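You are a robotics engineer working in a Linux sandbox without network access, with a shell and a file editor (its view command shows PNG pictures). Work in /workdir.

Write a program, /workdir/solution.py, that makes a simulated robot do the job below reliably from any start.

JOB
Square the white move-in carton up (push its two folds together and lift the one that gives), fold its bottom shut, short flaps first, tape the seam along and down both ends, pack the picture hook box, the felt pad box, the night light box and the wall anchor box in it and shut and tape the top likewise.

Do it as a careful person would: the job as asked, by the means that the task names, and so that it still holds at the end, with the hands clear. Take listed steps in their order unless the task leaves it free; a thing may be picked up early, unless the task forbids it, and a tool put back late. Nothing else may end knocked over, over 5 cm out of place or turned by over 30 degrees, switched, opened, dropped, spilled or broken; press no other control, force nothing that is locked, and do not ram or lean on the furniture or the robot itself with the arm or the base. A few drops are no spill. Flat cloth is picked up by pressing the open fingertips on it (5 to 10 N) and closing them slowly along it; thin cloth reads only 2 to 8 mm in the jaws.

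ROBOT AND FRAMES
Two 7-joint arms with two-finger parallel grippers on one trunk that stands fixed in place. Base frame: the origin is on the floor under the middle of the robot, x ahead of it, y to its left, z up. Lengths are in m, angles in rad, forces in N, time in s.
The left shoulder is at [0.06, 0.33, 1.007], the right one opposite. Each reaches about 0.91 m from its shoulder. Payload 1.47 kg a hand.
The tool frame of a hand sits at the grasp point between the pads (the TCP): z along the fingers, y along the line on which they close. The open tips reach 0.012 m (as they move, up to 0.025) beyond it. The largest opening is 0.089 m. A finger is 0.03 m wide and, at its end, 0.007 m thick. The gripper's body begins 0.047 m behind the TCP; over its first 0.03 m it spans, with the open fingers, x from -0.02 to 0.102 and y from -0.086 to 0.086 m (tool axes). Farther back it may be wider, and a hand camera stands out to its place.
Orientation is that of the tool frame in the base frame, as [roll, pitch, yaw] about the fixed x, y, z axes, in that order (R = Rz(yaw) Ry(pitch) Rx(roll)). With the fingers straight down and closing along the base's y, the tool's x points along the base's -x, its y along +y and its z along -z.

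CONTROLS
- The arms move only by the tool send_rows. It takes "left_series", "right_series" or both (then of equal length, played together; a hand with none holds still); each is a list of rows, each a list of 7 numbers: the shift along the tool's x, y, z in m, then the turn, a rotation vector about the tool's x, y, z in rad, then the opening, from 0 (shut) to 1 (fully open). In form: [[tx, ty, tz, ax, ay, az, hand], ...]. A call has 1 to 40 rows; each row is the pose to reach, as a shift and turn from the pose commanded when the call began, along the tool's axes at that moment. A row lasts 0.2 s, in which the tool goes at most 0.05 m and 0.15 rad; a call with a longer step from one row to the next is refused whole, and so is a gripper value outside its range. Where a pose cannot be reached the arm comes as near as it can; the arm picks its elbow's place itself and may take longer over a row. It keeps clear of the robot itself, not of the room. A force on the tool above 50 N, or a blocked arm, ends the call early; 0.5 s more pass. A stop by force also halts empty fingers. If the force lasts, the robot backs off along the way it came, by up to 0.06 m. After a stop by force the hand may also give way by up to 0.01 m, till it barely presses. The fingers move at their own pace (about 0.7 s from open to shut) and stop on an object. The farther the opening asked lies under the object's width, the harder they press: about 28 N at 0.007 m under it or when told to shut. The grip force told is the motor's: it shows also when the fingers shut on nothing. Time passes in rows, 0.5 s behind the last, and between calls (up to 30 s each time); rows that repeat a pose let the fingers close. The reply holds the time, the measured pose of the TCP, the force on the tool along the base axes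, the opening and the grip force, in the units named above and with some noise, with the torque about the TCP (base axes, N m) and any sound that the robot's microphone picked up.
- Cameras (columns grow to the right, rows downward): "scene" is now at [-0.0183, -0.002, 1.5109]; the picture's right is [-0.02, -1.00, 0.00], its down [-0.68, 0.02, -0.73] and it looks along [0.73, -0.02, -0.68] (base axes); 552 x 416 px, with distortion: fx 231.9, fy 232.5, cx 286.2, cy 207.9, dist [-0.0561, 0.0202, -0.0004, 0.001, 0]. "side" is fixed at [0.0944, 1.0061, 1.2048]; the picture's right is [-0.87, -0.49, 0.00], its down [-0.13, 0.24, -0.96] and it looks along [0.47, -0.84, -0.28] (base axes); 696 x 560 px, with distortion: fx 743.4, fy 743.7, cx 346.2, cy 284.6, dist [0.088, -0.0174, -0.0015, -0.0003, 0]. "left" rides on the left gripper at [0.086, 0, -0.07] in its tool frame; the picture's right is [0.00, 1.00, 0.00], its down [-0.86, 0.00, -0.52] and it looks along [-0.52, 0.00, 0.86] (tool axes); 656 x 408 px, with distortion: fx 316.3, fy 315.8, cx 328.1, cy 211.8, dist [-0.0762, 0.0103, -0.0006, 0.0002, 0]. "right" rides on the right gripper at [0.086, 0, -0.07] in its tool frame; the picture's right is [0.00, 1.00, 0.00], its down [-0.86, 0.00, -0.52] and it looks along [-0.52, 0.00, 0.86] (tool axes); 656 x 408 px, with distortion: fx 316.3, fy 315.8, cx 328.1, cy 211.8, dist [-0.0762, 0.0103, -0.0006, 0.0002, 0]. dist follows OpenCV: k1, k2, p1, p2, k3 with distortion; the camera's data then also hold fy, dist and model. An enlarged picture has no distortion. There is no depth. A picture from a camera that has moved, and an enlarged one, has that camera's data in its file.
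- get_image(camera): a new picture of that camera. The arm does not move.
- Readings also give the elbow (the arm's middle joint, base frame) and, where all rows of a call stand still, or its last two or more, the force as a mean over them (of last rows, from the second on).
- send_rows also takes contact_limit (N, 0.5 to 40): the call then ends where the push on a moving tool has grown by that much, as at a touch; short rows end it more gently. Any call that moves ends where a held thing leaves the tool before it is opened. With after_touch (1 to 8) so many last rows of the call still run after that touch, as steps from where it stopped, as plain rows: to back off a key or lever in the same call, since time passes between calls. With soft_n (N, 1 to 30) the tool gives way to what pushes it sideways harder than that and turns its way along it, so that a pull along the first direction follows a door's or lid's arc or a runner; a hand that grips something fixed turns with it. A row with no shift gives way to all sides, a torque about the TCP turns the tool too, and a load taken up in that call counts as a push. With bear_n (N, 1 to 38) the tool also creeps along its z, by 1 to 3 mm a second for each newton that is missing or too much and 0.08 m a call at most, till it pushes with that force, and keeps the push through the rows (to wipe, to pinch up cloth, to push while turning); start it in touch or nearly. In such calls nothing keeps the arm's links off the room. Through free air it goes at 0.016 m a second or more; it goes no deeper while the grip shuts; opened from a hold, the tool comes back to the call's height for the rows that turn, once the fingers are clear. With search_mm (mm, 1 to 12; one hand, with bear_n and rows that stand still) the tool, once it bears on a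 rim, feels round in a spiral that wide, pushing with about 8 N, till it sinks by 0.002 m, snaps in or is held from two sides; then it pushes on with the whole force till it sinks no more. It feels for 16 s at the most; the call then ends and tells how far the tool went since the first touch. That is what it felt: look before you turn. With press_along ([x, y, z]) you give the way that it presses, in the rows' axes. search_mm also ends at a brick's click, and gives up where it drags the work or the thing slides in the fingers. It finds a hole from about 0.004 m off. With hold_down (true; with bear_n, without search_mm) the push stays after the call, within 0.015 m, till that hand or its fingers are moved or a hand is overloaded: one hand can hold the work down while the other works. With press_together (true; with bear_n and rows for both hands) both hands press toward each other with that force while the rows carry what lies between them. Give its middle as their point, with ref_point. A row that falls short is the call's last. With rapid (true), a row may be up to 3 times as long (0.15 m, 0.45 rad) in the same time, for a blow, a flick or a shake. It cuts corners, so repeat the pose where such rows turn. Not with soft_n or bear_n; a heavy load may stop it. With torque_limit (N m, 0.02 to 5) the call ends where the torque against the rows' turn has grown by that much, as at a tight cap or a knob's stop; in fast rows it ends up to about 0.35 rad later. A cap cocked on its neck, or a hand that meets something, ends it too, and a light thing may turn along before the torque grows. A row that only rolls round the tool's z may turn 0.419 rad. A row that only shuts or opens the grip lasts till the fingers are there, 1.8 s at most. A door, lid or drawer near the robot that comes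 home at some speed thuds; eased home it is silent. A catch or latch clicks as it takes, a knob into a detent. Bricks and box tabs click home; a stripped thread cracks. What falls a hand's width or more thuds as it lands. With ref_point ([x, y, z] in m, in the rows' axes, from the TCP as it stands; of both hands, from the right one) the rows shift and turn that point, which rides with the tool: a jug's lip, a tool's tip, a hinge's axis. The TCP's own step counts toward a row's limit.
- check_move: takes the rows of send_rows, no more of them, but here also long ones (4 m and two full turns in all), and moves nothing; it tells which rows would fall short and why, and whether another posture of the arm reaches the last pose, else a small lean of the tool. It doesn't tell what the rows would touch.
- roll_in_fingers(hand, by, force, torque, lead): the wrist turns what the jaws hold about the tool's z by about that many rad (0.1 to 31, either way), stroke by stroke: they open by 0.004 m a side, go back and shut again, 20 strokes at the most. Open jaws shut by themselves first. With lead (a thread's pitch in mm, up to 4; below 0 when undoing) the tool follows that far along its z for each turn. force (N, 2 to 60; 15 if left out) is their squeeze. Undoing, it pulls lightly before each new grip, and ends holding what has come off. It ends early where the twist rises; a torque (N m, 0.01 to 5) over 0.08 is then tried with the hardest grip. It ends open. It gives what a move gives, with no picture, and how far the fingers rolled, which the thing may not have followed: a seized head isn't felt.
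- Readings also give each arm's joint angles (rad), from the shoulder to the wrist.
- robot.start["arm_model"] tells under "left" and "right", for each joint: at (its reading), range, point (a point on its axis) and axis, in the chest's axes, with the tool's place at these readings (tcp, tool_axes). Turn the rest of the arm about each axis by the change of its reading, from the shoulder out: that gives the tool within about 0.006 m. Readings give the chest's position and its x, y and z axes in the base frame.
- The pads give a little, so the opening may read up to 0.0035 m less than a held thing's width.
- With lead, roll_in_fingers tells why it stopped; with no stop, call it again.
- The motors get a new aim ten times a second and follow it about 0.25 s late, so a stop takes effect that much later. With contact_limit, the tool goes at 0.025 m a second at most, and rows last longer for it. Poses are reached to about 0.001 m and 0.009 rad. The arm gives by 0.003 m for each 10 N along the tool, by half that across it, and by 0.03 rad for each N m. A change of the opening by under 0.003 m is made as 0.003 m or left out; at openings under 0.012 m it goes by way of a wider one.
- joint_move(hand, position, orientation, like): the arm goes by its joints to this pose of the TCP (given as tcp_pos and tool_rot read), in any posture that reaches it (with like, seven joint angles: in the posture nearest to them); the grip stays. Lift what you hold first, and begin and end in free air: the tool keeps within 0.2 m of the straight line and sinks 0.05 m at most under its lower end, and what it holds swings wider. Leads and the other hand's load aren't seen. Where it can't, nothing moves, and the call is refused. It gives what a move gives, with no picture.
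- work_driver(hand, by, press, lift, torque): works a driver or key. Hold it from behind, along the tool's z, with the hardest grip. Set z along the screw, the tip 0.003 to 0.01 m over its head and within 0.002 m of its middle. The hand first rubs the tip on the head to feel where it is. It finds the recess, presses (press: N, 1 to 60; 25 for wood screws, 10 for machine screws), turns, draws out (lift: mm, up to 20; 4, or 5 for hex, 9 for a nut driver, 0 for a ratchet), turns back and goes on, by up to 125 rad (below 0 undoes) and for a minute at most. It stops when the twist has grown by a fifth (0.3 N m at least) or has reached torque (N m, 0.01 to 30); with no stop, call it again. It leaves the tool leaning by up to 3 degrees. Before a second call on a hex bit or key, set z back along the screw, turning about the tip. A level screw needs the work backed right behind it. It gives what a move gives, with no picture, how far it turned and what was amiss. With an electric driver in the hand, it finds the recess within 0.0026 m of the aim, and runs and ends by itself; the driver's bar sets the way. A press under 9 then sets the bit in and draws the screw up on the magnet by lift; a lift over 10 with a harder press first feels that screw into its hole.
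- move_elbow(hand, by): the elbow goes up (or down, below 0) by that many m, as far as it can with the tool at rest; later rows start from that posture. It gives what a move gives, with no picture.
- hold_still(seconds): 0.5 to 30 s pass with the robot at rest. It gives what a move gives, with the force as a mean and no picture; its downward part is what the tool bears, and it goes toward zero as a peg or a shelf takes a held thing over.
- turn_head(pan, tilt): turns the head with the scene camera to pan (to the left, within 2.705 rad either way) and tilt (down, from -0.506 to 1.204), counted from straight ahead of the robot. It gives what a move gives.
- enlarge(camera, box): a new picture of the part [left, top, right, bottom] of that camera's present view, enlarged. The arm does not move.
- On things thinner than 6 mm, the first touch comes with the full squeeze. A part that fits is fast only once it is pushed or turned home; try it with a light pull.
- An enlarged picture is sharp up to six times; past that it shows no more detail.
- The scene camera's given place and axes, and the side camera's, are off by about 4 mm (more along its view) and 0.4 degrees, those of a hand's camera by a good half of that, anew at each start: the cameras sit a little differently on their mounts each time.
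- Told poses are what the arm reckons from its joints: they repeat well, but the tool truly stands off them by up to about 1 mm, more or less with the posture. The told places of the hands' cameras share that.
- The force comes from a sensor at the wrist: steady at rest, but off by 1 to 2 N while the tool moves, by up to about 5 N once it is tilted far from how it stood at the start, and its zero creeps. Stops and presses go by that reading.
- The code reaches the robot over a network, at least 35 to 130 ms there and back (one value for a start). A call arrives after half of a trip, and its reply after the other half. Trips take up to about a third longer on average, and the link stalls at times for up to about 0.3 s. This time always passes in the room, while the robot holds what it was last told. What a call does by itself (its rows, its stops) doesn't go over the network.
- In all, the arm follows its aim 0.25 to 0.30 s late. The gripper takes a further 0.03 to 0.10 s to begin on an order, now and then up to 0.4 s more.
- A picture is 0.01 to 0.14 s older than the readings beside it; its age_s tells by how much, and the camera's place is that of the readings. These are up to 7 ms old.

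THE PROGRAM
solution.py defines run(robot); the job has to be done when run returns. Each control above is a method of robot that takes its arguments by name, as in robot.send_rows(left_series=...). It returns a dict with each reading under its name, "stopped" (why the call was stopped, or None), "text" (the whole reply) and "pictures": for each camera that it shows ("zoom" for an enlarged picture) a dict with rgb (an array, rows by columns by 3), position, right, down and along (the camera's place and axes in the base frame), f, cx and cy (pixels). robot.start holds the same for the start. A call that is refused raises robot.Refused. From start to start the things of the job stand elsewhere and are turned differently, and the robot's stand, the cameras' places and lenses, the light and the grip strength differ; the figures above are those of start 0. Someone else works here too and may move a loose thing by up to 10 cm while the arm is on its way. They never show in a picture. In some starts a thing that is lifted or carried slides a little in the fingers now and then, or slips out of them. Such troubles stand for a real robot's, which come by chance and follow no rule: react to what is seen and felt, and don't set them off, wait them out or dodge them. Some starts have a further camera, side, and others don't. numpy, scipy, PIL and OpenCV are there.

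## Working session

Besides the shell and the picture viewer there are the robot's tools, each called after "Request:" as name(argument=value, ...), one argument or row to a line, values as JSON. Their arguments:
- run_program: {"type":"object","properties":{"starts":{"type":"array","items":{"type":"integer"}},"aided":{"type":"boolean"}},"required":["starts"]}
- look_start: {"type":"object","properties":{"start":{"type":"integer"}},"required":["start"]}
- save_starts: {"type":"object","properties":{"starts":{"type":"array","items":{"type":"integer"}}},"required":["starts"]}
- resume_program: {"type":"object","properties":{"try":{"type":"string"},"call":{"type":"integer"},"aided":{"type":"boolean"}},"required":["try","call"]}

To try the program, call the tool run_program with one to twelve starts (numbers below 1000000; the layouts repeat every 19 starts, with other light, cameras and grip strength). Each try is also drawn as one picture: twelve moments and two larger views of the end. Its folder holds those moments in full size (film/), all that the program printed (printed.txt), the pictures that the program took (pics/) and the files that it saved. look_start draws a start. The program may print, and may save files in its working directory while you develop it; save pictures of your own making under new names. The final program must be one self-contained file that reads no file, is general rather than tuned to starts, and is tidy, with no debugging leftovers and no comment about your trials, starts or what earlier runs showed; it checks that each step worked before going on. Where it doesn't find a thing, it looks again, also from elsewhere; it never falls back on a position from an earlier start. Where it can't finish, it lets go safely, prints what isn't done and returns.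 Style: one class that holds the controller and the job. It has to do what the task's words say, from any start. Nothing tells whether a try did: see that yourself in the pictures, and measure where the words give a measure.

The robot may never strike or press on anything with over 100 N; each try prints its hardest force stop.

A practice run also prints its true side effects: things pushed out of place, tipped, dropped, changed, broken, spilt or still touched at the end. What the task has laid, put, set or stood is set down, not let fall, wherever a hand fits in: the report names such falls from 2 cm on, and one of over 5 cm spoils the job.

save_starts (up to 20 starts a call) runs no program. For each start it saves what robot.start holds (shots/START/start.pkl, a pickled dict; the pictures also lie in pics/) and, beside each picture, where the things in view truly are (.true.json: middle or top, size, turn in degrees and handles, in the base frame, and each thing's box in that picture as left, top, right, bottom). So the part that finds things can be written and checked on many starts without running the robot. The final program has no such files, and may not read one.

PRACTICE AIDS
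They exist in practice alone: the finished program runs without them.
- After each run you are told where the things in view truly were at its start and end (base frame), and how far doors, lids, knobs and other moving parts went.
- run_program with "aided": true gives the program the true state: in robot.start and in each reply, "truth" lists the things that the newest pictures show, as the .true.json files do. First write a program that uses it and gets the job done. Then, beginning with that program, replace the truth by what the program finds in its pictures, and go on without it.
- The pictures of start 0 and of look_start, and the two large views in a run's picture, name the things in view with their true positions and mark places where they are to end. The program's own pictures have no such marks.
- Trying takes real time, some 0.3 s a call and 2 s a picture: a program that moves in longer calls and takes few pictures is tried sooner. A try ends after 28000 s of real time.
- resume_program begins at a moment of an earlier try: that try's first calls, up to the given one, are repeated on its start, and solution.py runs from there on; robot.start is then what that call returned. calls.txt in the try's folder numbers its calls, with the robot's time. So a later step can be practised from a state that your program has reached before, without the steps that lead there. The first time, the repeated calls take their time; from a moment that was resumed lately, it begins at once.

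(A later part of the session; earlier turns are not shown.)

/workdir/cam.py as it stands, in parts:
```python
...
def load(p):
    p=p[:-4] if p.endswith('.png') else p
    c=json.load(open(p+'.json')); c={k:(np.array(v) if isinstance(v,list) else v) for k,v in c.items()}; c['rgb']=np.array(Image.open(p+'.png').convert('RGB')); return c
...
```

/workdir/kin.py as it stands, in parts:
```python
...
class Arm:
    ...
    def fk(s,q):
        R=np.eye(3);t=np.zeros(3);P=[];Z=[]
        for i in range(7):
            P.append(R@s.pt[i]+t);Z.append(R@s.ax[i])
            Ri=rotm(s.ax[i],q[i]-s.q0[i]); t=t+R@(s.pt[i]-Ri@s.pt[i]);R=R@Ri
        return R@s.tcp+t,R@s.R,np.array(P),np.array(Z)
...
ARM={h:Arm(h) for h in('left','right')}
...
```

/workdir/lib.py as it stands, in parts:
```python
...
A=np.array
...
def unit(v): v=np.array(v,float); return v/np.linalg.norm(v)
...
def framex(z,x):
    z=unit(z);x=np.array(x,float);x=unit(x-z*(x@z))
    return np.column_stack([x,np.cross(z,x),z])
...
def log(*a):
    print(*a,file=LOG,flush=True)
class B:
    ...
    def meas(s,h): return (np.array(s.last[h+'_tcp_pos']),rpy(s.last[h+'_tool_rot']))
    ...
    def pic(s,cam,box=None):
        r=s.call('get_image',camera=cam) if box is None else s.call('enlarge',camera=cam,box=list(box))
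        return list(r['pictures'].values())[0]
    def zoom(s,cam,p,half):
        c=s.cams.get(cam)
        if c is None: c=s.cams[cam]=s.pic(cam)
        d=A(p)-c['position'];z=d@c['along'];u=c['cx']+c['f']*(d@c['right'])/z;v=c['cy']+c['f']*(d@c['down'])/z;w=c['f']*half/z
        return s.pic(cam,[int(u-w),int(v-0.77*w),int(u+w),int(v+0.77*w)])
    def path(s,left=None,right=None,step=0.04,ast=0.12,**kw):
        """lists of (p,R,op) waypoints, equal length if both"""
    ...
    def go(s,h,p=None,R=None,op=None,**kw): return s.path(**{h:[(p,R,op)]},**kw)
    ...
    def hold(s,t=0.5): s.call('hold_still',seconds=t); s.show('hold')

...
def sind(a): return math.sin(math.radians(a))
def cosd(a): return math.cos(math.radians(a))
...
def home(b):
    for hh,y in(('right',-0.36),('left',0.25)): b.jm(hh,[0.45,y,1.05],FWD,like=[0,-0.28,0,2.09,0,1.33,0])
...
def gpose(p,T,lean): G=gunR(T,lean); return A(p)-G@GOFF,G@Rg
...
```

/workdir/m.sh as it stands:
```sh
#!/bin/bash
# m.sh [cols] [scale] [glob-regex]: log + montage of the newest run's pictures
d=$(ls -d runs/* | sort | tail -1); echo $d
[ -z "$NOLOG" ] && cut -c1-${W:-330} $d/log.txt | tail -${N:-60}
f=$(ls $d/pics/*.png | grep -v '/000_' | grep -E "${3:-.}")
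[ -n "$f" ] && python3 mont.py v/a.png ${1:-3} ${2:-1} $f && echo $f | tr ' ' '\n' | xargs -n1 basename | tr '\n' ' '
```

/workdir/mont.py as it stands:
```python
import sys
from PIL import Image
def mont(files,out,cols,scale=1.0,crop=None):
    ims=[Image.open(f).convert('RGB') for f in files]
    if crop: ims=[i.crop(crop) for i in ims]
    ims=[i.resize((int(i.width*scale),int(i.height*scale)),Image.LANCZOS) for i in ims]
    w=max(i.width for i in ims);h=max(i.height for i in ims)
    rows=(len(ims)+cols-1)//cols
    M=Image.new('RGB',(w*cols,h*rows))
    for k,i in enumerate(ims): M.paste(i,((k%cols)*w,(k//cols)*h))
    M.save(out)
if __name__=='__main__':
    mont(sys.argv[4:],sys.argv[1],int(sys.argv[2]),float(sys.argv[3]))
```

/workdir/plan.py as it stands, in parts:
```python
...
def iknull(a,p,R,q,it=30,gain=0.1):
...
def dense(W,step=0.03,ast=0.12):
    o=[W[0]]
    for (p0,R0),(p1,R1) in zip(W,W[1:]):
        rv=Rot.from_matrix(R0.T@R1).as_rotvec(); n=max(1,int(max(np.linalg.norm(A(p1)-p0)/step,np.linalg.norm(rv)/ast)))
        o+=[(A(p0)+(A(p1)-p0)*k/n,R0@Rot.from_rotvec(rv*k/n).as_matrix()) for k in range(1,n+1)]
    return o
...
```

View /workdir/v/scenes.png

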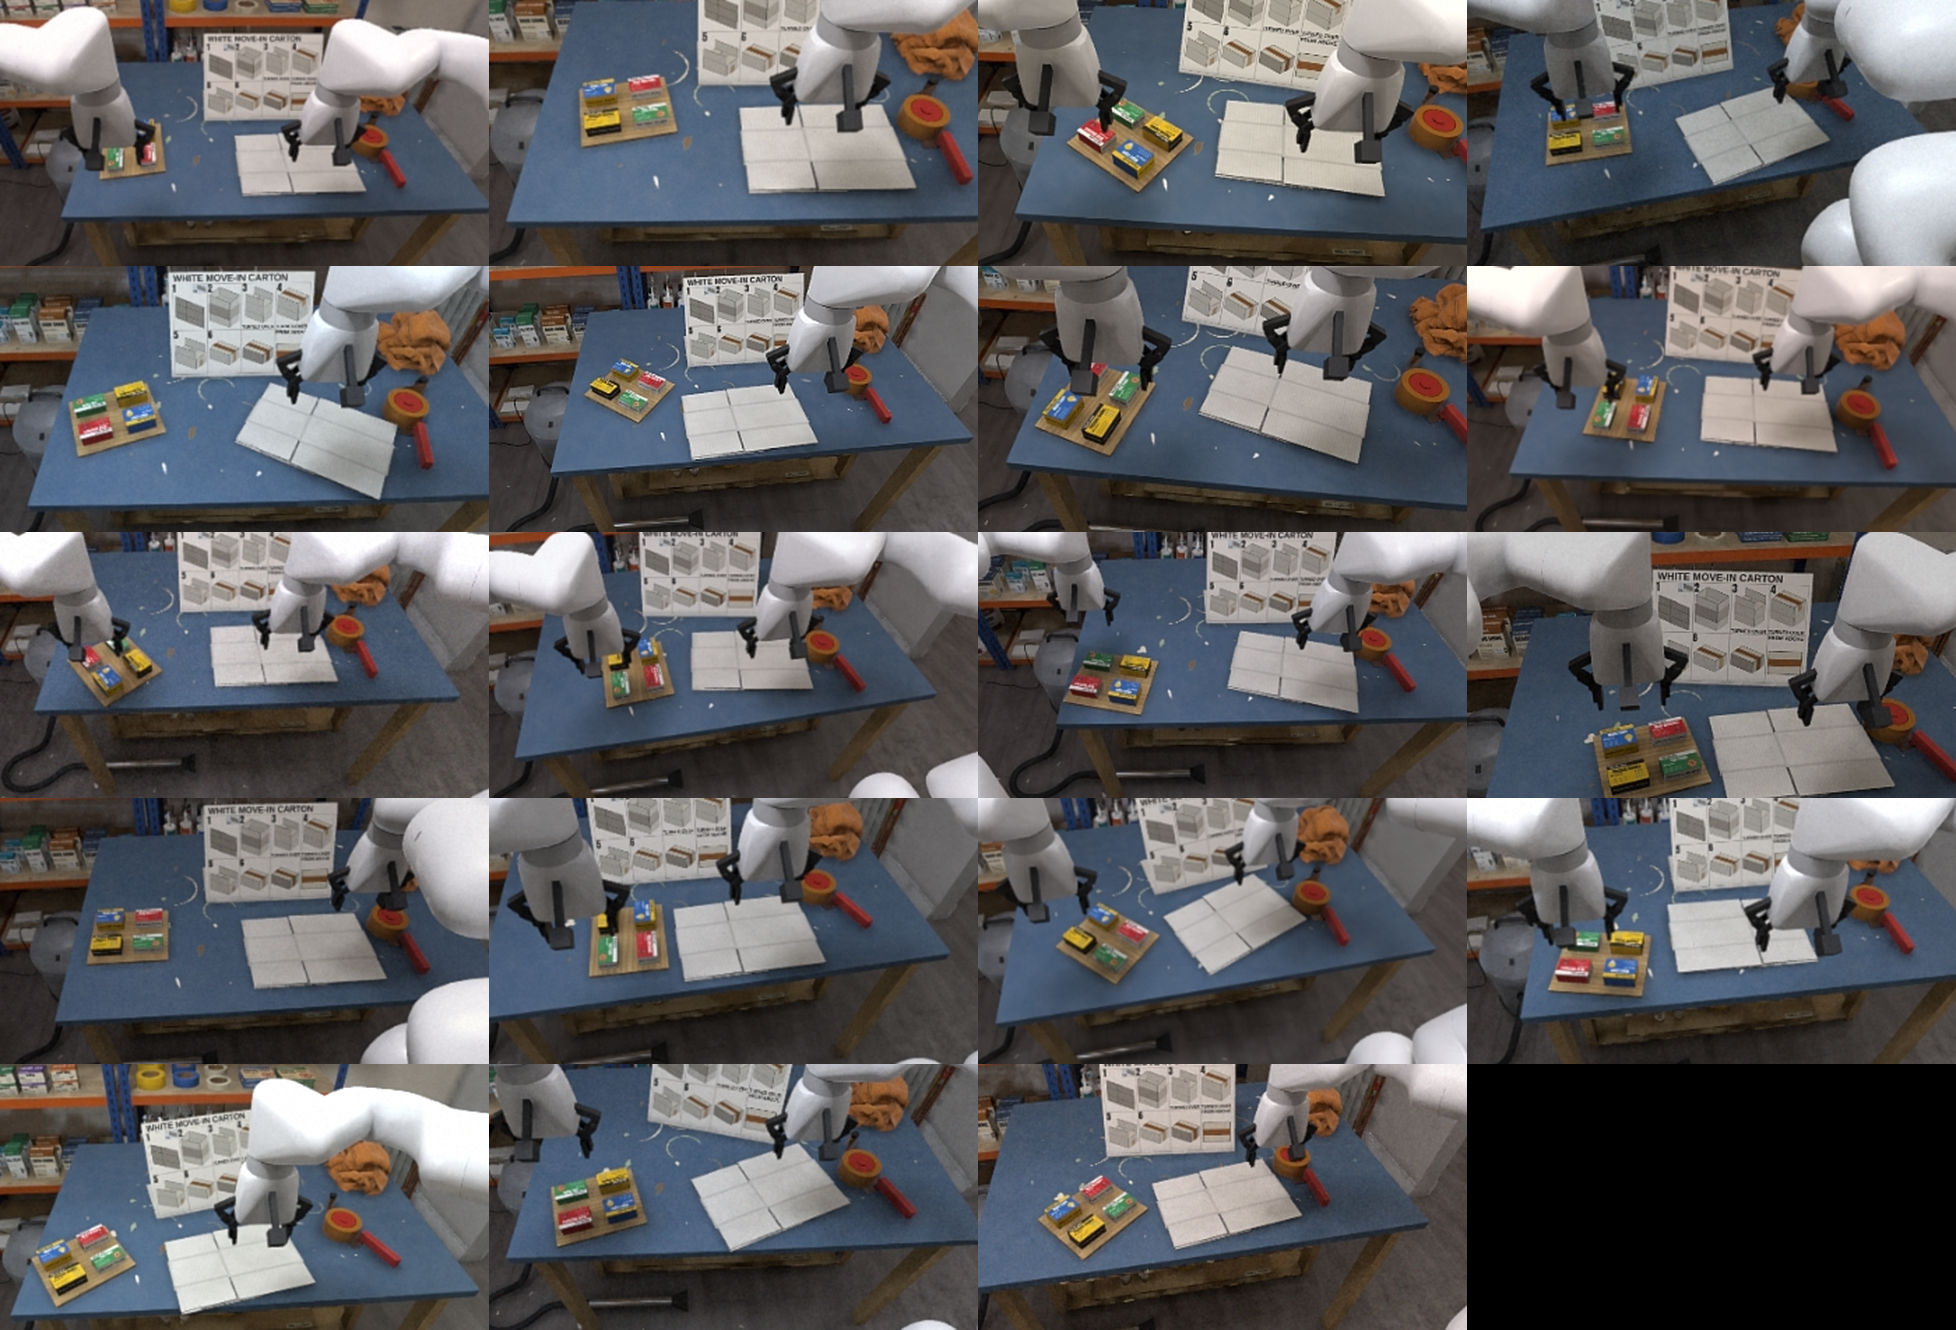

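```bash
cd /workdir; python3 mont.py v/a.png 2 1 runs/002_start0/pics/004_zoom.png runs/002_start0/pics/012_zoom.png runs/003_start12/pics/006_zoom.png runs/003_start12/pics/010_zoom.png; cat shots/1/pics/000_scene.true.json | python3 -c "
import json,sys
for t in json.load(sys.stdin): print(t)" | cut -c1-420
```

```text
time_s
things
```

View /workdir/v/a.png

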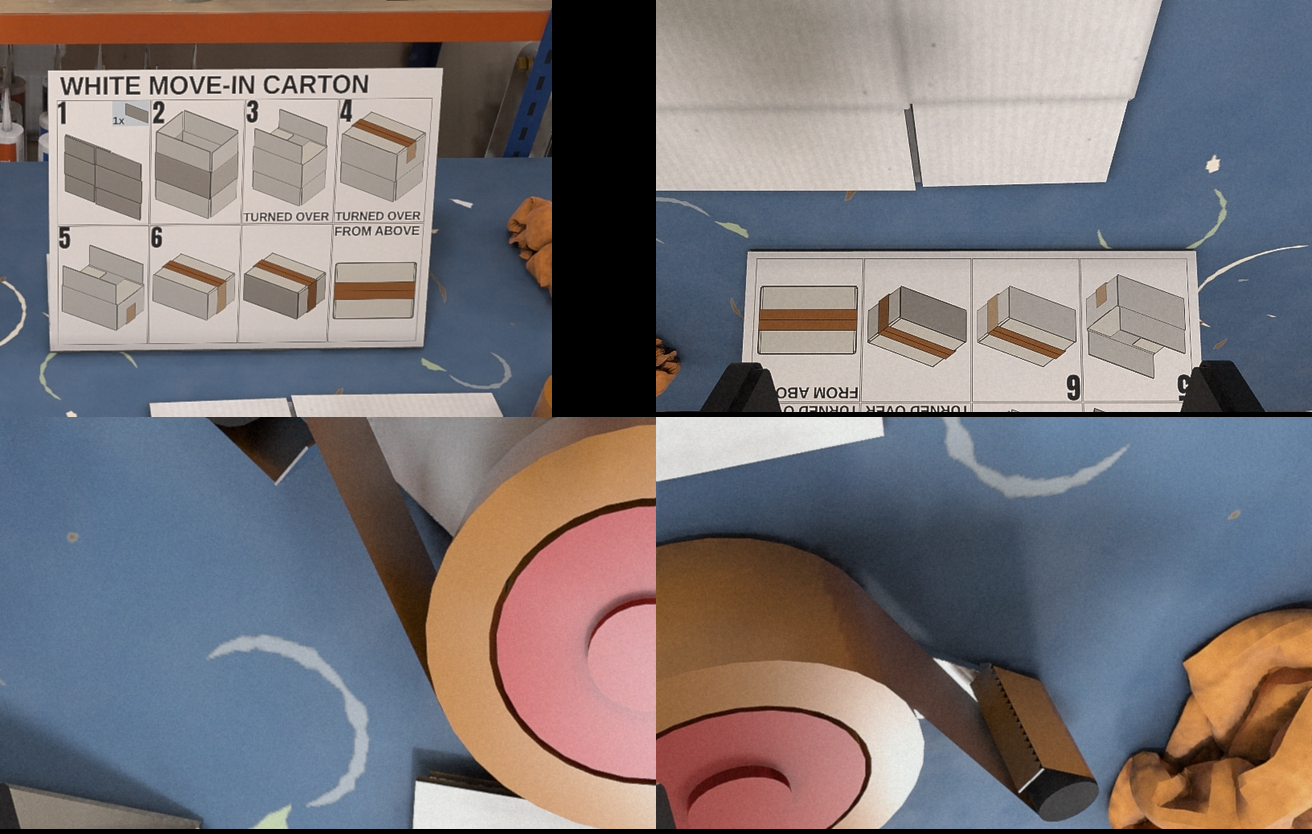

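```bash
cd /workdir; tail -12 runs/021_start1/calls.txt | cut -c1-150; cat > t.py <<'E'
from plan import *
u=A([cosd(-100),sind(-100),0]); T=-u; w=A([0.503,-0.319,0.92])+u*0.002
a=ARM['right']
q=A([0.199, -0.738, -0.602, 2.571, -0.485, 0.461, -3.046])
W=[gpose(w+u*0.15-Z*0.03,T,0),gpose(w-Z*0.065,T,0),gpose(w-u*0.075+Z*0.01,T,0),gpose(w-u*0.15+Z*0.01,T,30),gpose(w-u*0.22+Z*0.01,T,50),gpose(w-u*0.24-Z*0.06,T,50),gpose(w-u*0.24-Z*0.06,T,70)]
for W0,W1 in zip(W,W[1:]):
    for p,R in dense([W0,W1]): q,e=iknull(a,p,R,q,8)
    print(q.round(2),round(e,4),a.fk(q)[2][3],a.fk(q)[2][5],p)
E
python3 t.py
```

```text
95 223.7 s send_rows
96 224.7 s send_rows
97 225.5 s send_rows
98 226.7 s send_rows
99 228.6 s send_rows
100 230.2 s send_rows
101 231.8 s send_rows
102 232.9 s hold_still
103 233.0 s get_image
104 233.0 s enlarge
105 235.2 s send_rows
106 235.3 s enlarge
[ 0.21 -0.64 -0.27  2.67 -0.68  0.37 -2.49] 0.0 [-0.0679 -0.3717  1.2724] [ 0.2719 -0.3603  1.1847] [ 0.494  -0.3529  1.053 ]
[ 0.35 -0.6  -0.13  2.43 -0.6   0.64 -2.39] 0.0 [-0.053  -0.3778  1.2781] [ 0.2875 -0.2931  1.2633] [ 0.507  -0.2791  1.128 ]
[ 0.38 -0.03  0.4   1.88 -0.95  1.27 -2.12] 0.0 [ 0.0908 -0.2961  1.3011] [ 0.3416 -0.0514  1.2774] [ 0.538  -0.1034  1.118 ]
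[ 0.69  0.61  0.46  1.24 -1.27  1.81 -2.22] 0.0 [ 0.2037 -0.1805  1.2205] [0.3687 0.1295 1.22  ] [0.5606 0.0247 1.0826]
[ 0.72  0.72  0.44  1.24 -1.28  1.77 -2.12] 0.0 [ 0.2174 -0.1614  1.1952] [0.3768 0.1491 1.1564] [0.564  0.0444 1.0126]
[ 0.98  1.24  0.28  0.59 -1.46  1.98 -2.51] 0.0 [ 0.2111 -0.0778  1.054 ] [0.3759 0.2322 1.0458] [0.5717 0.088  0.9587]
```

```bash
cd /workdir; cat > e.py <<'E'
def run(robot):
    b=B(robot); b.op['left']=0.07/0.089
    u=A([cosd(-100),sind(-100),0]); T=-u; w=A([0.503,-0.319,0.92])+u*0.002
    b.go('left',b.cmd['left'][0]+Z*0.08,step=0.01); b.go('left',[0.35,0.5,1.1])
    b.go('right',*gpose(w-u*0.075+Z*0.02,T,0),step=0.005); b.zoom('scene',w-u*0.11,0.2)
    for k,z in((0.10,0.014),(0.125,0.014),(0.15,0.0125),(0.175,0.0115)):
        b.go('right',*gpose(w-u*k+Z*z,T,0),step=0.005)
    b.zoom('scene',w-u*0.11,0.2)
    b.go('right',*gpose(w-u*0.2+Z*0.010,T,50),step=0.01,ast=0.06); log(b.last['right_joint angles'])
    b.zoom('side',w-u*0.22,0.15)
    e=w-u*0.2235
    b.go('right',*gpose(e+Z*0.010,T,50),step=0.005)
    for a in(30,60,90): b.go('right',*gpose(e+0.011*(T*sind(a)+Z*cosd(a)),T,50),step=0.003)
    b.zoom('side',e,0.15)
    for k in(0.02,0.04,0.06): b.go('right',*gpose(e+0.010*T-Z*k,T,50),step=0.004)
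    b.zoom('side',e,0.15)
    b.go('right',*gpose(e+0.04*T-Z*0.06,T,50),step=0.004)
    b.zoom('side',e,0.15)
E
cat lib.py e.py > solution.py
```

```text
(no output)
```

Request:
resume_program(
  try="021_start1",
  call=102,
  aided=true,
)

```text
start 1: the program ran to its end; ended at 265 s after 24 calls; force stops 0; side effects: mk gun is still touched; picture: runs/022_start1/film.png
truly, at the start (base frame, m): picture hook box middle [0.652, 0.213, 0.766], turned -79.0 degrees; white move-in carton inside top [0.545, -0.23, 0.818], turned -90.0 degrees; felt pad box middle [0.674, 0.099, 0.763], turned -79.0 degrees; night light box middle [0.75, 0.233, 0.768], turned -79.0 degrees; wall anchor box middle [0.772, 0.119, 0.765], turned -79.0 degrees; white move-in carton left bottom flap middle [0.505, -0.195, 0.748], turned to 0.0 degrees (shut 90.0, open 0.0); white move-in carton front bottom flap middle [0.501, -0.23, 0.742], turned to 0.0 degrees (shut 90.0, open 0.0); white move-in carton left wall middle [0.59, -0.195, 0.748], turned to 2.0 degrees (shut 90.0, open 0.0); white move-in carton back bottom flap middle [0.501, -0.38, 0.751], turned to 0.0 degrees (shut 90.0, open 0.0); white move-in carton right bottom flap middle [0.505, -0.415, 0.744], turned to -0.0 degrees (shut 90.0, open 0.0); white move-in carton back wall middle [0.59, -0.38, 0.751], turned to 178.0 degrees (shut 90.0, open 0.0); white move-in carton left top flap middle [0.675, -0.195, 0.748], turned to 0.0 degrees (shut 90.0, open 0.0); white move-in carton front top flap middle [0.679, -0.23, 0.742], turned to 0.0 degrees (shut 90.0, open 0.0); white move-in carton right wall middle [0.59, -0.415, 0.744], turned to 2.0 degrees (shut 90.0, open 0.0); white move-in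 carton back top flap middle [0.679, -0.38, 0.751], turned to 0.0 degrees (shut 90.0, open 0.0); white move-in carton right top flap middle [0.675, -0.415, 0.744], turned to -0.0 degrees (shut 90.0, open 0.0)
truly, at the end (base frame, m): white move-in carton middle [0.445, -0.2, 0.866], turned -99.0 degrees; picture hook box middle [0.652, 0.213, 0.766], turned -79.0 degrees; white move-in carton inside top [0.52, -0.212, 0.911], turned -99.0 degrees; felt pad box middle [0.674, 0.099, 0.763], turned -79.0 degrees; night light box middle [0.75, 0.233, 0.768], turned -79.0 degrees; wall anchor box middle [0.772, 0.119, 0.765], turned -79.0 degrees; red tape gun middle [0.561, 0.014, 0.99], turned -101.0 degrees; white move-in carton left wall middle [0.538, -0.105, 0.866], turned to 87.4 degrees (shut 90.0, open 0.0); white move-in carton left bottom flap middle [0.53, -0.142, 0.912], turned to 92.5 degrees (shut 90.0, open 0.0); white move-in carton left top flap middle [0.538, -0.105, 0.782], turned to -0.0 degrees (shut 90.0, open 0.0); white move-in carton front bottom flap middle [0.482, -0.206, 0.917], turned to 90.3 degrees (shut 90.0, open 0.0); white move-in carton back bottom flap middle [0.558, -0.225, 0.917], turned to 90.3 degrees (shut 90.0, open 0.0); spares board middle [0.712, 0.166, 0.744], turned -79.0 degrees; white move-in carton back wall middle [0.595, -0.231, 0.866], turned to 92.6 degrees (shut 90.0, open 0.0); white move-in carton right bottom flap middle [0.51, -0.288, 0.913], turned to 90.1 degrees (shut 90.0, open 0.0); white move-in carton front top flap middle [0.446, -0.2, 0.778], turned to 1.5 degrees (shut 90.0, open 0.0)
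truly, parts that move: white move-in carton left bottom flap turns from 90 (shut) to 0 (open) degrees: 0 at the start, 0 to 92.5 on the way, 92.5 at the end; white move-in carton front bottom flap turns from 90 (shut) to 0 (open) degrees: 0 at the start, 0 to 90.3 on the way, 90.3 at the end; white move-in carton left wall turns from 90 (shut) to 0 (open) degrees: 2 at the start, 2 to 87.4 on the way, 87.4 at the end; white move-in carton back bottom flap turns from 90 (shut) to 0 (open) degrees: 0 at the start, 0 to 90.3 on the way, 90.3 at the end; white move-in carton right bottom flap turns from 90 (shut) to 0 (open) degrees: -0 at the start, -0 to 90.1 on the way, 90.1 at the end; white move-in carton back wall turns from 90 (shut) to 0 (open) degrees: 178 at the start, 92.6 to 178 on the way, 92.6 at the end; white move-in carton left top flap turns from 90 (shut) to 0 (open) degrees: 0 at the start, 0 to 0 on the way, -0 at the end; white move-in carton front top flap turns from 90 (shut) to 0 (open) degrees: 0 at the start, -0.1 to 1.8 on the way, 1.5 at the end
```

```bash
cd /workdir; W=230 ./m.sh 3 0.9 zoom
```

```text
runs/022_start1
1 t=234.8 L[0.5203, -0.1426, 0.9643] F[-0.8, 0.5, -1.6] w0.0696  left OFF 0.0546 0.018 stopped in row 5 (left hand): the held thing left the tool; the commanded pose is now the  | C[0.448, -0.192, 0.866]y-100.0t90 kbf=90.3 fbf=90.
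2 t=238.8 L[0.3493, 0.5002, 1.1] F[-0.5, 0.7, -1.4] w0.0696  | C[0.448, -0.192, 0.866]y-100.0t90 kbf=90.3 ktf=1.9 fbf=90.3 lbf=92.5 lw=87.4 rbf=90.1 rw=87.4 gun[0.509, -0.297, 1.072]y89.0t90
3 t=239.8 R[0.5069, -0.2787, 1.1382] F[0.0, -0.1, -4.0] w0.0221  | C[0.448, -0.192, 0.866]y-100.0t90 kbf=90.3 fbf=90.3 ftf=0.8 lbf=92.5 lw=87.4 rbf=90.1 rw=87.4 gun[0.507, -0.297, 1.081]y-125.0t90
6 t=242.6 R[0.511, -0.2539, 1.1315] F[0.0, 0.0, -4.0] w0.0221  | C[0.448, -0.192, 0.866]y-100.0t90 kbf=90.3 fbf=90.3 ftf=0.8 lbf=92.5 lw=87.4 rbf=90.1 rw=87.4 gun[0.511, -0.272, 1.074]y-114.0t90
7 t=244.2 R[0.5149, -0.2295, 1.1326] F[-0.2, 0.0, -3.9] w0.0221  | C[0.448, -0.192, 0.866]y-100.0t90 kbf=90.3 fbf=90.3 ftf=0.8 lbf=92.5 lw=87.4 rbf=90.1 rw=87.4 gun[0.516, -0.248, 1.075]y-101.0t90
8 t=246.1 R[0.5194, -0.2047, 1.1309] F[-0.1, -0.1, -3.9] w0.0221  | C[0.448, -0.192, 0.866]y-100.0t90 kbf=90.3 ktf=1.9 fbf=90.3 ftf=0.8 lbf=92.5 lw=87.4 rbf=90.1 rw=87.4 gun[0.52, -0.223, 1.073]y-117.0t90
9 t=247.9 R[0.5235, -0.1805, 1.1293] F[0.0, 0.0, -3.8] w0.0221  heard: snap | C[0.448, -0.192, 0.866]y-100.0t90 kbf=90.3 fbf=90.3 ftf=0.8 lbf=92.5 lw=87.4 rbf=90.1 rw=87.4 gun[0.524, -0.199, 1.072]y-95.0t90
11 t=252.6 R[0.5566, 0.0055, 1.0833] F[-0.1, 0.0, -2.9] w0.0221  heard: rip, rip | C[0.447, -0.192, 0.866]y-100.0t90 kbf=90.3 ktf=0.8 fbf=90.3 ftf=1.8 lbf=92.5 lw=87.4 rbf=90.1 gun[0.55, -0.05, 1.06]y-101.0t90
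[0.679, 0.52, 0.417, 1.356, -1.222, 1.752, -2.199]
14 t=254.4 R[0.5602, 0.029, 1.0833] F[-0.1, 0.2, -3.8] w0.0221  | C[0.447, -0.192, 0.866]y-100.0t90 kbf=90.3 fbf=90.3 ftf=1.8 lbf=92.5 lw=87.4 rbf=90.1 gun[0.554, -0.026, 1.06]y-101.0t90
15 t=255.4 R[0.561, 0.0346, 1.0828] F[0.0, 0.0, -3.7] w0.0221  heard: rip | C[0.447, -0.192, 0.866]y-100.0t90 kbf=90.3 fbf=90.3 ftf=1.8 lbf=92.5 lw=87.4 rbf=90.1 gun[0.555, -0.021, 1.06]y-101.0t90
16 t=256.5 R[0.5618, 0.0381, 1.0789] F[0.0, 0.5, -3.1] w0.0221  | C[0.447, -0.193, 0.866]y-100.0t90 kbf=90.3 fbf=90.3 ftf=1.6 lbf=92.5 lw=87.4 rbf=90.1 gun[0.555, -0.017, 1.056]y-101.0t90
17 t=257.5 R[0.5622, 0.0403, 1.0733] F[0.0, 0.7, -3.1] w0.0221  | C[0.446, -0.195, 0.866]y-100.0t90 kbf=90.3 fbf=90.3 ftf=1.5 lbf=92.5 lw=87.4 rbf=90.1 gun[0.556, -0.015, 1.05]y-101.0t90
19 t=259.4 R[0.5617, 0.0386, 1.0532] F[0.0, 0.1, -3.7] w0.0221  | C[0.445, -0.199, 0.866]y-99.0t90 kbf=90.3 fbf=90.3 ftf=1.5 lbf=92.5 lw=87.4 rbf=90.1 gun[0.555, -0.016, 1.03]y-101.0t90
20 t=261.1 R[0.562, 0.0388, 1.033] F[-0.2, 0.1, -3.8] w0.0221  | C[0.445, -0.199, 0.866]y-99.0t90 kbf=90.3 fbf=90.3 ftf=1.5 lbf=92.5 lw=87.4 rbf=90.1 gun[0.556, -0.016, 1.01]y-101.0t90
21 t=262.7 R[0.5617, 0.0387, 1.0127] F[0.0, 0.2, -3.7] w0.0221  | C[0.445, -0.2, 0.866]y-99.0t90 kbf=90.3 fbf=90.3 ftf=1.5 lbf=92.5 lw=87.4 rbf=90.1 gun[0.555, -0.016, 0.99]y-101.0t90
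23 t=265.0 R[0.5668, 0.0689, 1.0129] F[-0.1, 0.0, -3.9] w0.0221  | C[0.445, -0.2, 0.866]y-99.0t90 kbf=90.3 fbf=90.3 ftf=1.5 lbf=92.5 lw=87.4 rbf=90.1 gun[0.561, 0.014, 0.99]y-101.0t90
138_zoom.png 143_zoom.png 147_zoom.png 152_zoom.png 156_zoom.png 158_zoom.png 
```

View /workdir/v/a.png

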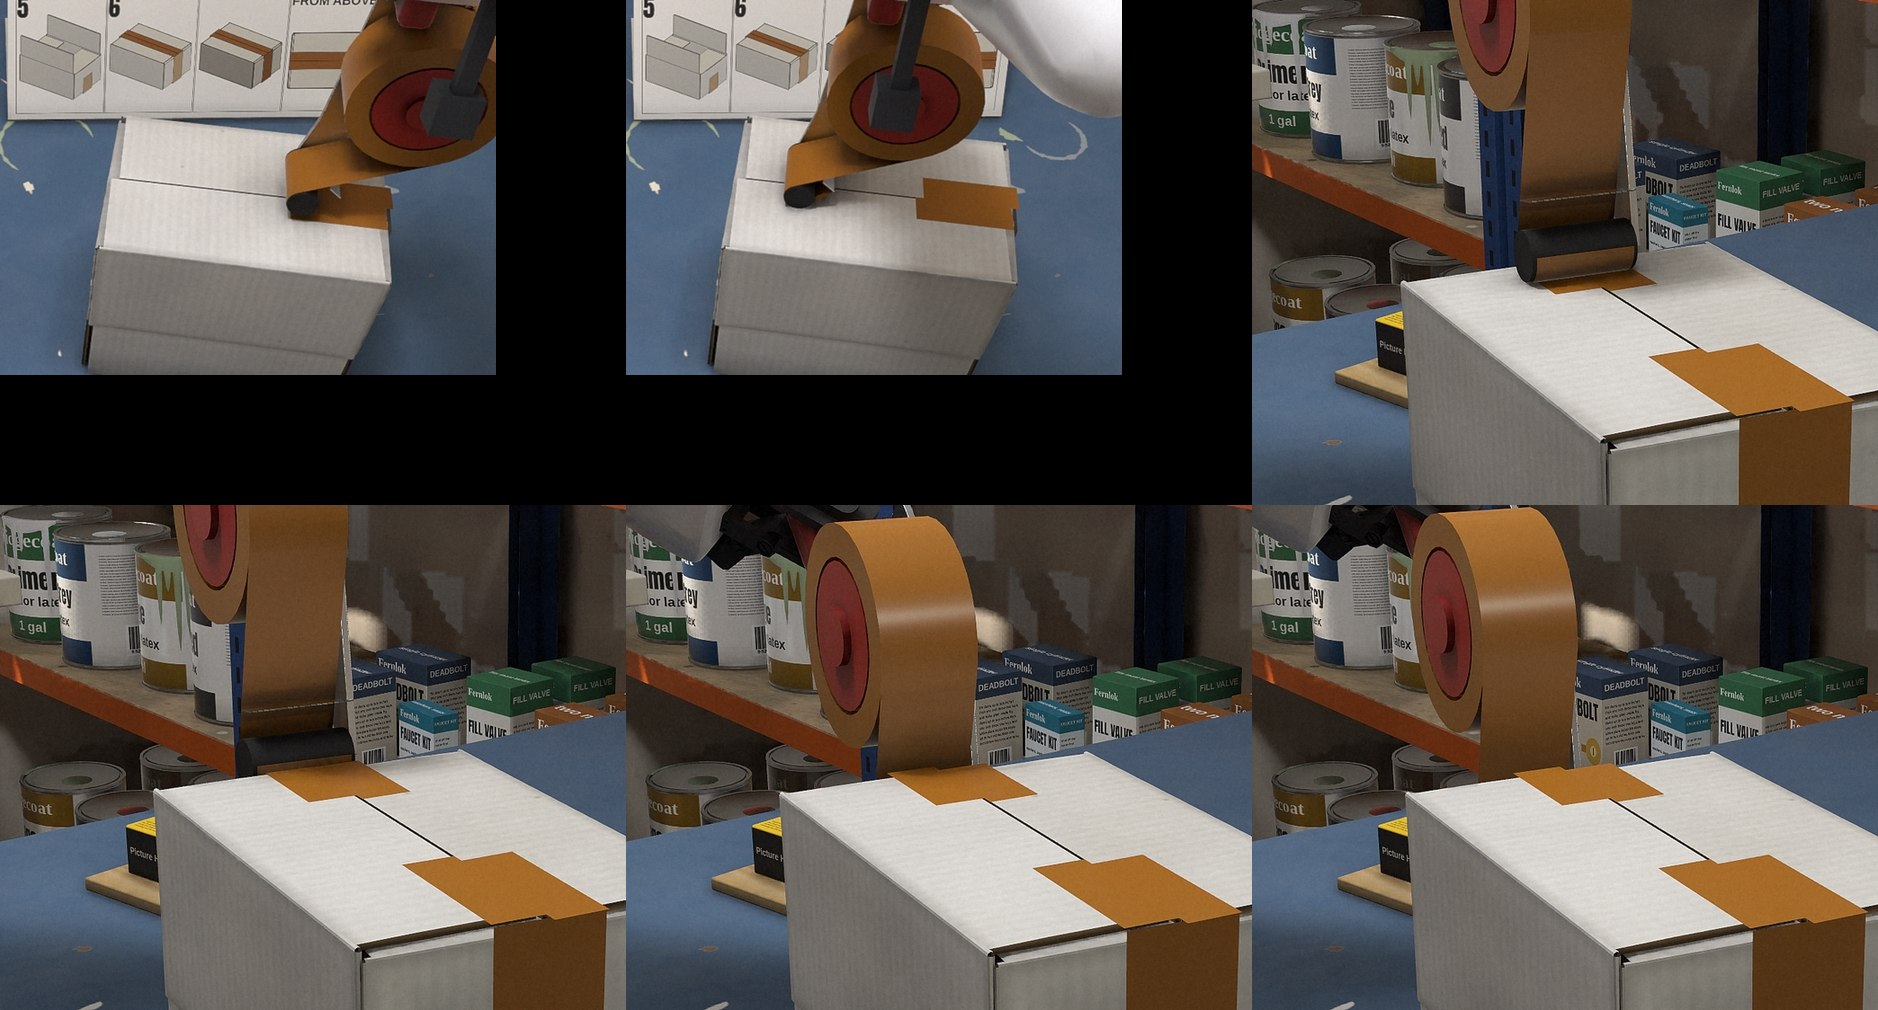

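```bash
cd /workdir
cat > e.py <<'E'
def run(robot):
    b=B(robot); b.op['left']=0.07/0.089
    u=A([cosd(-100),sind(-100),0]); T=-u; w=A([0.503,-0.319,0.92])+u*0.002
    e=w-u*0.2235
    b.path(right=[gpose(e+0.011*(T*sind(a)+Z*cosd(a)),T,50) for a in(30,60,90)],step=0.003)
    for k in(0.015,0.03,0.045,0.06): b.go('right',*gpose(e+(0.008-k*0.3)*T-Z*k,T,50),step=0.003)
    p=e+(0.008-0.018)*T-Z*0.06
    for l in(42,35,28): b.go('right',*gpose(p,T,l),ast=0.03)
    b.go('right',*gpose(p+T*0.03,T,28),step=0.004)
    b.go('right',*gpose(p+T*0.03+Z*0.05,T,28),step=0.005)
    b.go('right',*gpose(p+T*0.03+Z*0.10,T,20),step=0.005)
    b.go('right',*gpose(p-T*0.25+Z*0.15,T,0))
    b.go('left',[0.5,0.1,0.95],framex([0,-0.5,-0.8],[0,1,0])); b.pic('left')
E
cat lib.py e.py > solution.py; grep -n . runs/022_start1/calls.txt | sed -n 113,119p
```

```text
113:113 252.6 s send_rows
114:114 252.7 s get_image
115:115 252.8 s enlarge
116:116 254.4 s send_rows
117:117 255.4 s send_rows
118:118 256.5 s send_rows
119:119 257.5 s send_rows
```

Request:
resume_program(
  try="022_start1",
  call=116,
  aided=true,
)

```text
start 1: the program ran to its end; ended at 282 s after 14 calls; force stops 0; side effects: mk gun is still touched; picture: runs/023_start1/film.png
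truly, at the start (base frame, m): picture hook box middle [0.652, 0.213, 0.766], turned -79.0 degrees; white move-in carton inside top [0.545, -0.23, 0.818], turned -90.0 degrees; felt pad box middle [0.674, 0.099, 0.763], turned -79.0 degrees; night light box middle [0.75, 0.233, 0.768], turned -79.0 degrees; wall anchor box middle [0.772, 0.119, 0.765], turned -79.0 degrees; white move-in carton left bottom flap middle [0.505, -0.195, 0.748], turned to 0.0 degrees (shut 90.0, open 0.0); white move-in carton front bottom flap middle [0.501, -0.23, 0.742], turned to 0.0 degrees (shut 90.0, open 0.0); white move-in carton left wall middle [0.59, -0.195, 0.748], turned to 2.0 degrees (shut 90.0, open 0.0); white move-in carton back bottom flap middle [0.501, -0.38, 0.751], turned to 0.0 degrees (shut 90.0, open 0.0); white move-in carton right bottom flap middle [0.505, -0.415, 0.744], turned to -0.0 degrees (shut 90.0, open 0.0); white move-in carton back wall middle [0.59, -0.38, 0.751], turned to 178.0 degrees (shut 90.0, open 0.0); white move-in carton left top flap middle [0.675, -0.195, 0.748], turned to 0.0 degrees (shut 90.0, open 0.0); white move-in carton front top flap middle [0.679, -0.23, 0.742], turned to 0.0 degrees (shut 90.0, open 0.0); white move-in carton right wall middle [0.59, -0.415, 0.744], turned to 2.0 degrees (shut 90.0, open 0.0); white move-in carton back top flap middle [0.679, -0.38, 0.751], turned to 0.0 degrees (shut 90.0, open 0.0); white move-in carton right top flap middle [0.675, -0.415, 0.744], turned to -0.0 degrees (shut 90.0, open 0.0)
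truly, at the end (base frame, m): white move-in carton middle [0.438, -0.233, 0.866], turned -99.0 degrees; picture hook box middle [0.652, 0.213, 0.766], turned -79.0 degrees; white move-in carton inside top [0.513, -0.244, 0.911], turned -99.0 degrees; felt pad box middle [0.674, 0.099, 0.763], turned -79.0 degrees; wall anchor box middle [0.772, 0.119, 0.765], turned -79.0 degrees; red tape gun middle [0.486, -0.408, 1.152], turned -168.0 degrees; white move-in carton left wall middle [0.53, -0.137, 0.866], turned to 87.4 degrees (shut 90.0, open 0.0); white move-in carton left bottom flap middle [0.523, -0.175, 0.912], turned to 92.5 degrees (shut 90.0, open 0.0); white move-in carton left top flap middle [0.53, -0.137, 0.782], turned to -0.0 degrees (shut 90.0, open 0.0); spares board middle [0.712, 0.166, 0.744], turned -79.0 degrees; white move-in carton right bottom flap middle [0.503, -0.321, 0.913], turned to 90.1 degrees (shut 90.0, open 0.0); white move-in carton back bottom flap middle [0.551, -0.257, 0.917], turned to 90.3 degrees (shut 90.0, open 0.0); white move-in carton front bottom flap middle [0.475, -0.239, 0.917], turned to 90.3 degrees (shut 90.0, open 0.0); white move-in carton right wall middle [0.496, -0.358, 0.866], turned to 87.4 degrees (shut 90.0, open 0.0); white move-in carton front top flap middle [0.438, -0.233, 0.778], turned to 1.4 degrees (shut 90.0, open 0.0); white move-in carton back wall middle [0.588, -0.263, 0.866], turned to 92.6 degrees (shut 90.0, open 0.0)
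truly, parts that move: white move-in carton left bottom flap turns from 90 (shut) to 0 (open) degrees: 0 at the start, 0 to 92.5 on the way, 92.5 at the end; white move-in carton front bottom flap turns from 90 (shut) to 0 (open) degrees: 0 at the start, 0 to 90.3 on the way, 90.3 at the end; white move-in carton left wall turns from 90 (shut) to 0 (open) degrees: 2 at the start, 2 to 87.4 on the way, 87.4 at the end; white move-in carton back bottom flap turns from 90 (shut) to 0 (open) degrees: 0 at the start, 0 to 90.3 on the way, 90.3 at the end; white move-in carton right bottom flap turns from 90 (shut) to 0 (open) degrees: -0 at the start, -0 to 90.1 on the way, 90.1 at the end; white move-in carton back wall turns from 90 (shut) to 0 (open) degrees: 178 at the start, 92.6 to 178 on the way, 92.6 at the end; white move-in carton left top flap turns from 90 (shut) to 0 (open) degrees: 0 at the start, 0 to 0 on the way, -0 at the end; white move-in carton front top flap turns from 90 (shut) to 0 (open) degrees: 0 at the start, -0.1 to 1.8 on the way, 1.4 at the end
```

```bash
cd /workdir; W=200 ./m.sh 3 0.9 'zoom|left'
```

```text
runs/023_start1
1 t=256.2 R[0.5629, 0.0384, 1.0714] F[-0.2, 0.3, -3.4] w0.0221  heard: rip | C[0.446, -0.198, 0.866]y-100.0t90 kbf=90.3 fbf=90.3 ftf=1.5 lbf=92.5 lw=87.4 rbf=90.1 gun[0.557, -0.017, 1.049]y-101.0t90
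2 t=258.1 R[0.5622, 0.0311, 1.0571] F[-0.2, 0.2, -4.1] w0.0221  | C[0.443, -0.208, 0.866]y-99.0t90 kbf=90.3 fbf=90.3 ftf=1.5 lbf=92.5 lw=87.4 rbf=90.1 gun[0.556, -0.024, 1.034]y-101.0t90
3 t=259.9 R[0.5607, 0.0263, 1.0423] F[0.1, 0.4, -3.8] w0.0221  | C[0.442, -0.214, 0.866]y-98.0t90 kbf=90.3 fbf=90.3 ftf=1.5 lbf=92.5 lw=87.4 rbf=90.1 gun[0.555, -0.029, 1.02]y-101.0t90
4 t=261.8 R[0.56, 0.0223, 1.0273] F[0.0, 0.1, -3.7] w0.0221  | C[0.441, -0.218, 0.866]y-98.0t90 kbf=90.3 fbf=90.3 ftf=1.4 lbf=92.5 lw=87.4 rbf=90.1 gun[0.554, -0.033, 1.005]y-101.0t90
5 t=263.6 R[0.5591, 0.0175, 1.0118] F[0.0, 0.4, -3.9] w0.0221  | C[0.44, -0.223, 0.866]y-98.0t90 kbf=90.3 fbf=90.3 ftf=1.4 lbf=92.5 lw=87.4 rbf=90.1 gun[0.553, -0.038, 0.989]y-101.0t90
6 t=265.4 R[0.5558, -0.0049, 1.0287] F[-0.1, -0.1, -3.9] w0.0221  | C[0.44, -0.223, 0.866]y-98.0t90 kbf=90.3 ktf=0.8 fbf=90.3 ftf=1.4 lbf=92.5 lw=87.4 rbf=90.1 gun[0.55, -0.056, 0.999]y-102.0t89
7 t=267.0 R[0.5517, -0.0254, 1.0408] F[0.0, 0.0, -4.0] w0.0221  | C[0.439, -0.225, 0.866]y-98.0t90 kbf=90.3 ktf=0.8 fbf=90.3 ftf=1.4 lbf=92.5 lw=87.4 rbf=90.1 gun[0.547, -0.073, 1.005]y-102.0t90
8 t=268.6 R[0.5477, -0.0483, 1.0501] F[0.1, 0.4, -3.5] w0.0221  | C[0.438, -0.233, 0.866]y-99.0t90 kbf=90.3 ktf=0.8 fbf=90.3 ftf=1.4 lbf=92.5 lw=87.4 rbf=90.1 gun[0.544, -0.091, 1.009]y-102.0t89
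9 t=270.9 R[0.5532, -0.0184, 1.0505] F[0.0, 0.0, -4.0] w0.0221  | C[0.438, -0.233, 0.866]y-99.0t90 kbf=90.3 ktf=0.8 fbf=90.3 ftf=1.4 lbf=92.5 lw=87.4 rbf=90.1 gun[0.549, -0.061, 1.009]y-102.0t89
10 t=273.5 R[0.553, -0.0179, 1.1003] F[-0.2, -0.2, -4.1] w0.0221  | C[0.438, -0.233, 0.866]y-99.0t90 kbf=90.3 ktf=0.8 fbf=90.3 ftf=1.4 lbf=92.5 lw=87.4 rbf=90.1 gun[0.549, -0.061, 1.059]y-102.0t89
11 t=276.7 R[0.548, -0.0449, 1.1572] F[-0.1, 0.1, -4.1] w0.0221  | C[0.438, -0.233, 0.866]y-99.0t90 kbf=90.3 fbf=90.3 ftf=1.4 lbf=92.5 lw=87.4 rbf=90.1 rw=87.4 gun[0.545, -0.082, 1.11]y-103.0t89
12 t=279.1 R[0.4868, -0.3881, 1.2094] F[0.0, 0.6, -3.8] w0.0221  heard: snap | C[0.438, -0.233, 0.866]y-99.0t90 kbf=90.3 fbf=90.3 lbf=92.5 lw=87.4 rbf=90.1 rw=87.4 gun[0.487, -0.406, 1.152]y-168.0t89
13 t=282.2 L[0.5009, 0.0996, 0.9506] F[-0.4, 0.7, -1.4] w0.0696  | C[0.438, -0.233, 0.866]y-99.0t90 kbf=90.3 fbf=90.3 ftf=1.4 lbf=92.5 lw=87.4 rbf=90.1 rw=87.4 gun[0.486, -0.407, 1.152]y-168.0t89
165_left.png 
```

View /workdir/v/a.png

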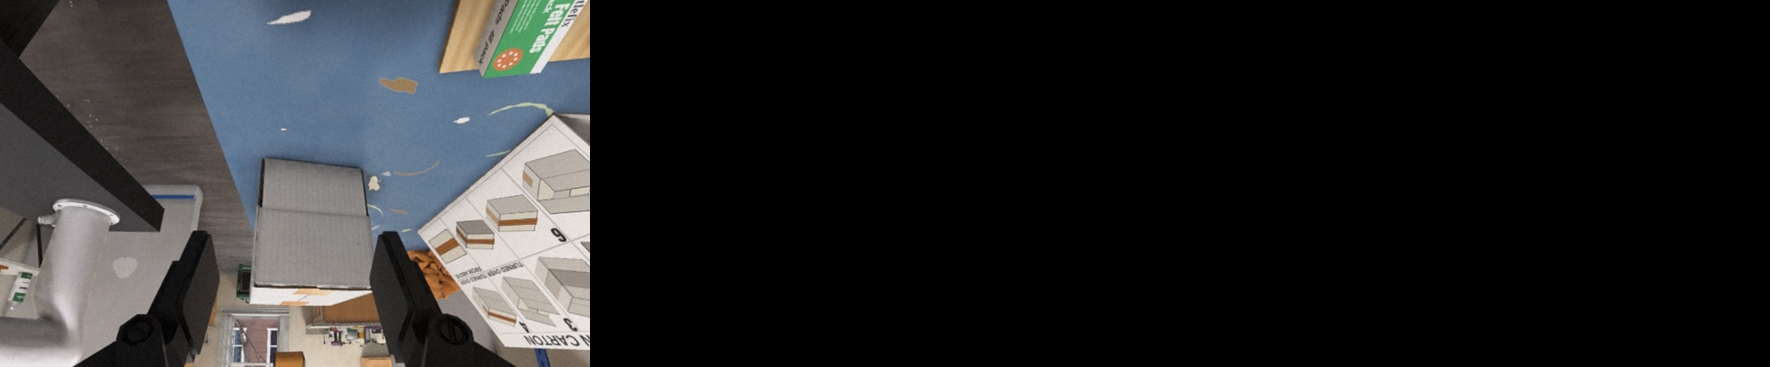

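```bash
cd /workdir
cat > e.py <<'E'
def run(robot):
    b=B(robot); home(b)
    c=b.cams['side']; P=A([0.5,0.1,0.95]); v=P-c['position']; v[2]=0; v=unit(v); n=np.cross(Z,v); log(c['position'],v)
    if n[0]<0: n=-n
    b.go('right',[0.3,-0.55,1.1]) if c['position'][1]>0 else b.go('right',[0.25,-0.2,1.25])
    P[2]=c['position'][2]-0.2
    out=[]
    for x,op in((n,0.62),(v if v[0]>0 else -v,0.62),(v if v[0]>0 else -v,0)):
        R=framex(-Z,x); b.go('left',P,R,op); b.hold(0.5); z=b.zoom('side',P+Z*0.11,0.22); out.append((b.meas('left'),z))
    pickle.dump(out,open('grip.pkl','wb'))
E
cat lib.py e.py > solution.py; python3 - <<'E'
import json,numpy as np
for s in range(19):
    T={t['name'].replace('white move-in carton','C').strip():t for t in json.load(open(f'/workdir/shots/{s}/pics/000_scene.true.json'))['things']}
    for f in('side','left','right'):
        try: T.update({t['name'].replace('white move-in carton','C').strip():t for t in json.load(open(f'/workdir/shots/{s}/pics/000_{f}.true.json'))['things']})
        except FileNotFoundError: pass
    if s==0: print(list(T)); print(T['C']); print(T['felt pad box'])
    c=T['C']; y=np.radians(c['yaw']); u=np.array([np.cos(y),np.sin(y),0]); 
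    if s==15: u=-u
    h=np.cross([0,0,1],u); m=np.array(c['centre'])+np.array([np.cos(y),np.sin(y),0])*0.075
    g=T.get('red tape gun'); b=T.get('spares board'); p=T.get('carton leaflet')
    print(s,'flat',m.round(3),c['yaw'],'gun',g and (g['centre'],g['yaw']),'board',b and (b['centre'][:2],b['yaw']),'plac',p and (p['centre'],p['yaw']))
E
```

```text
['C', 'picture hook box', 'C inside', 'felt pad box', 'night light box', 'wall anchor box', 'C left bottom flap', 'C front bottom flap', 'C back bottom flap', 'C right bottom flap', 'C left wall', 'C back wall', 'C left top flap', 'C front top flap', 'C back top flap', 'spares board']
{'name': 'white move-in carton', 'centre': [0.69, -0.23, 0.742], 'size': [0.22, 0.101, 0.004], 'yaw': -90.0, 'tilt': 0, 'foot_top_z': [0.74, 0.743]}
{'name': 'felt pad box', 'centre': [0.69, 0.264, 0.763], 'size': [0.084, 0.048, 0.028], 'yaw': -172.0, 'tilt': 0, 'foot_top_z': [0.749, 0.777], 'box': [634, 249, 675, 306]}
0 flat [ 0.69  -0.305  0.742] -90.0 gun None board ([0.755, 0.223], -172.0) plac NoneTraceback (most recent call last):
  File "<stdin>", line 8, in <module>
KeyError: 'C'
```

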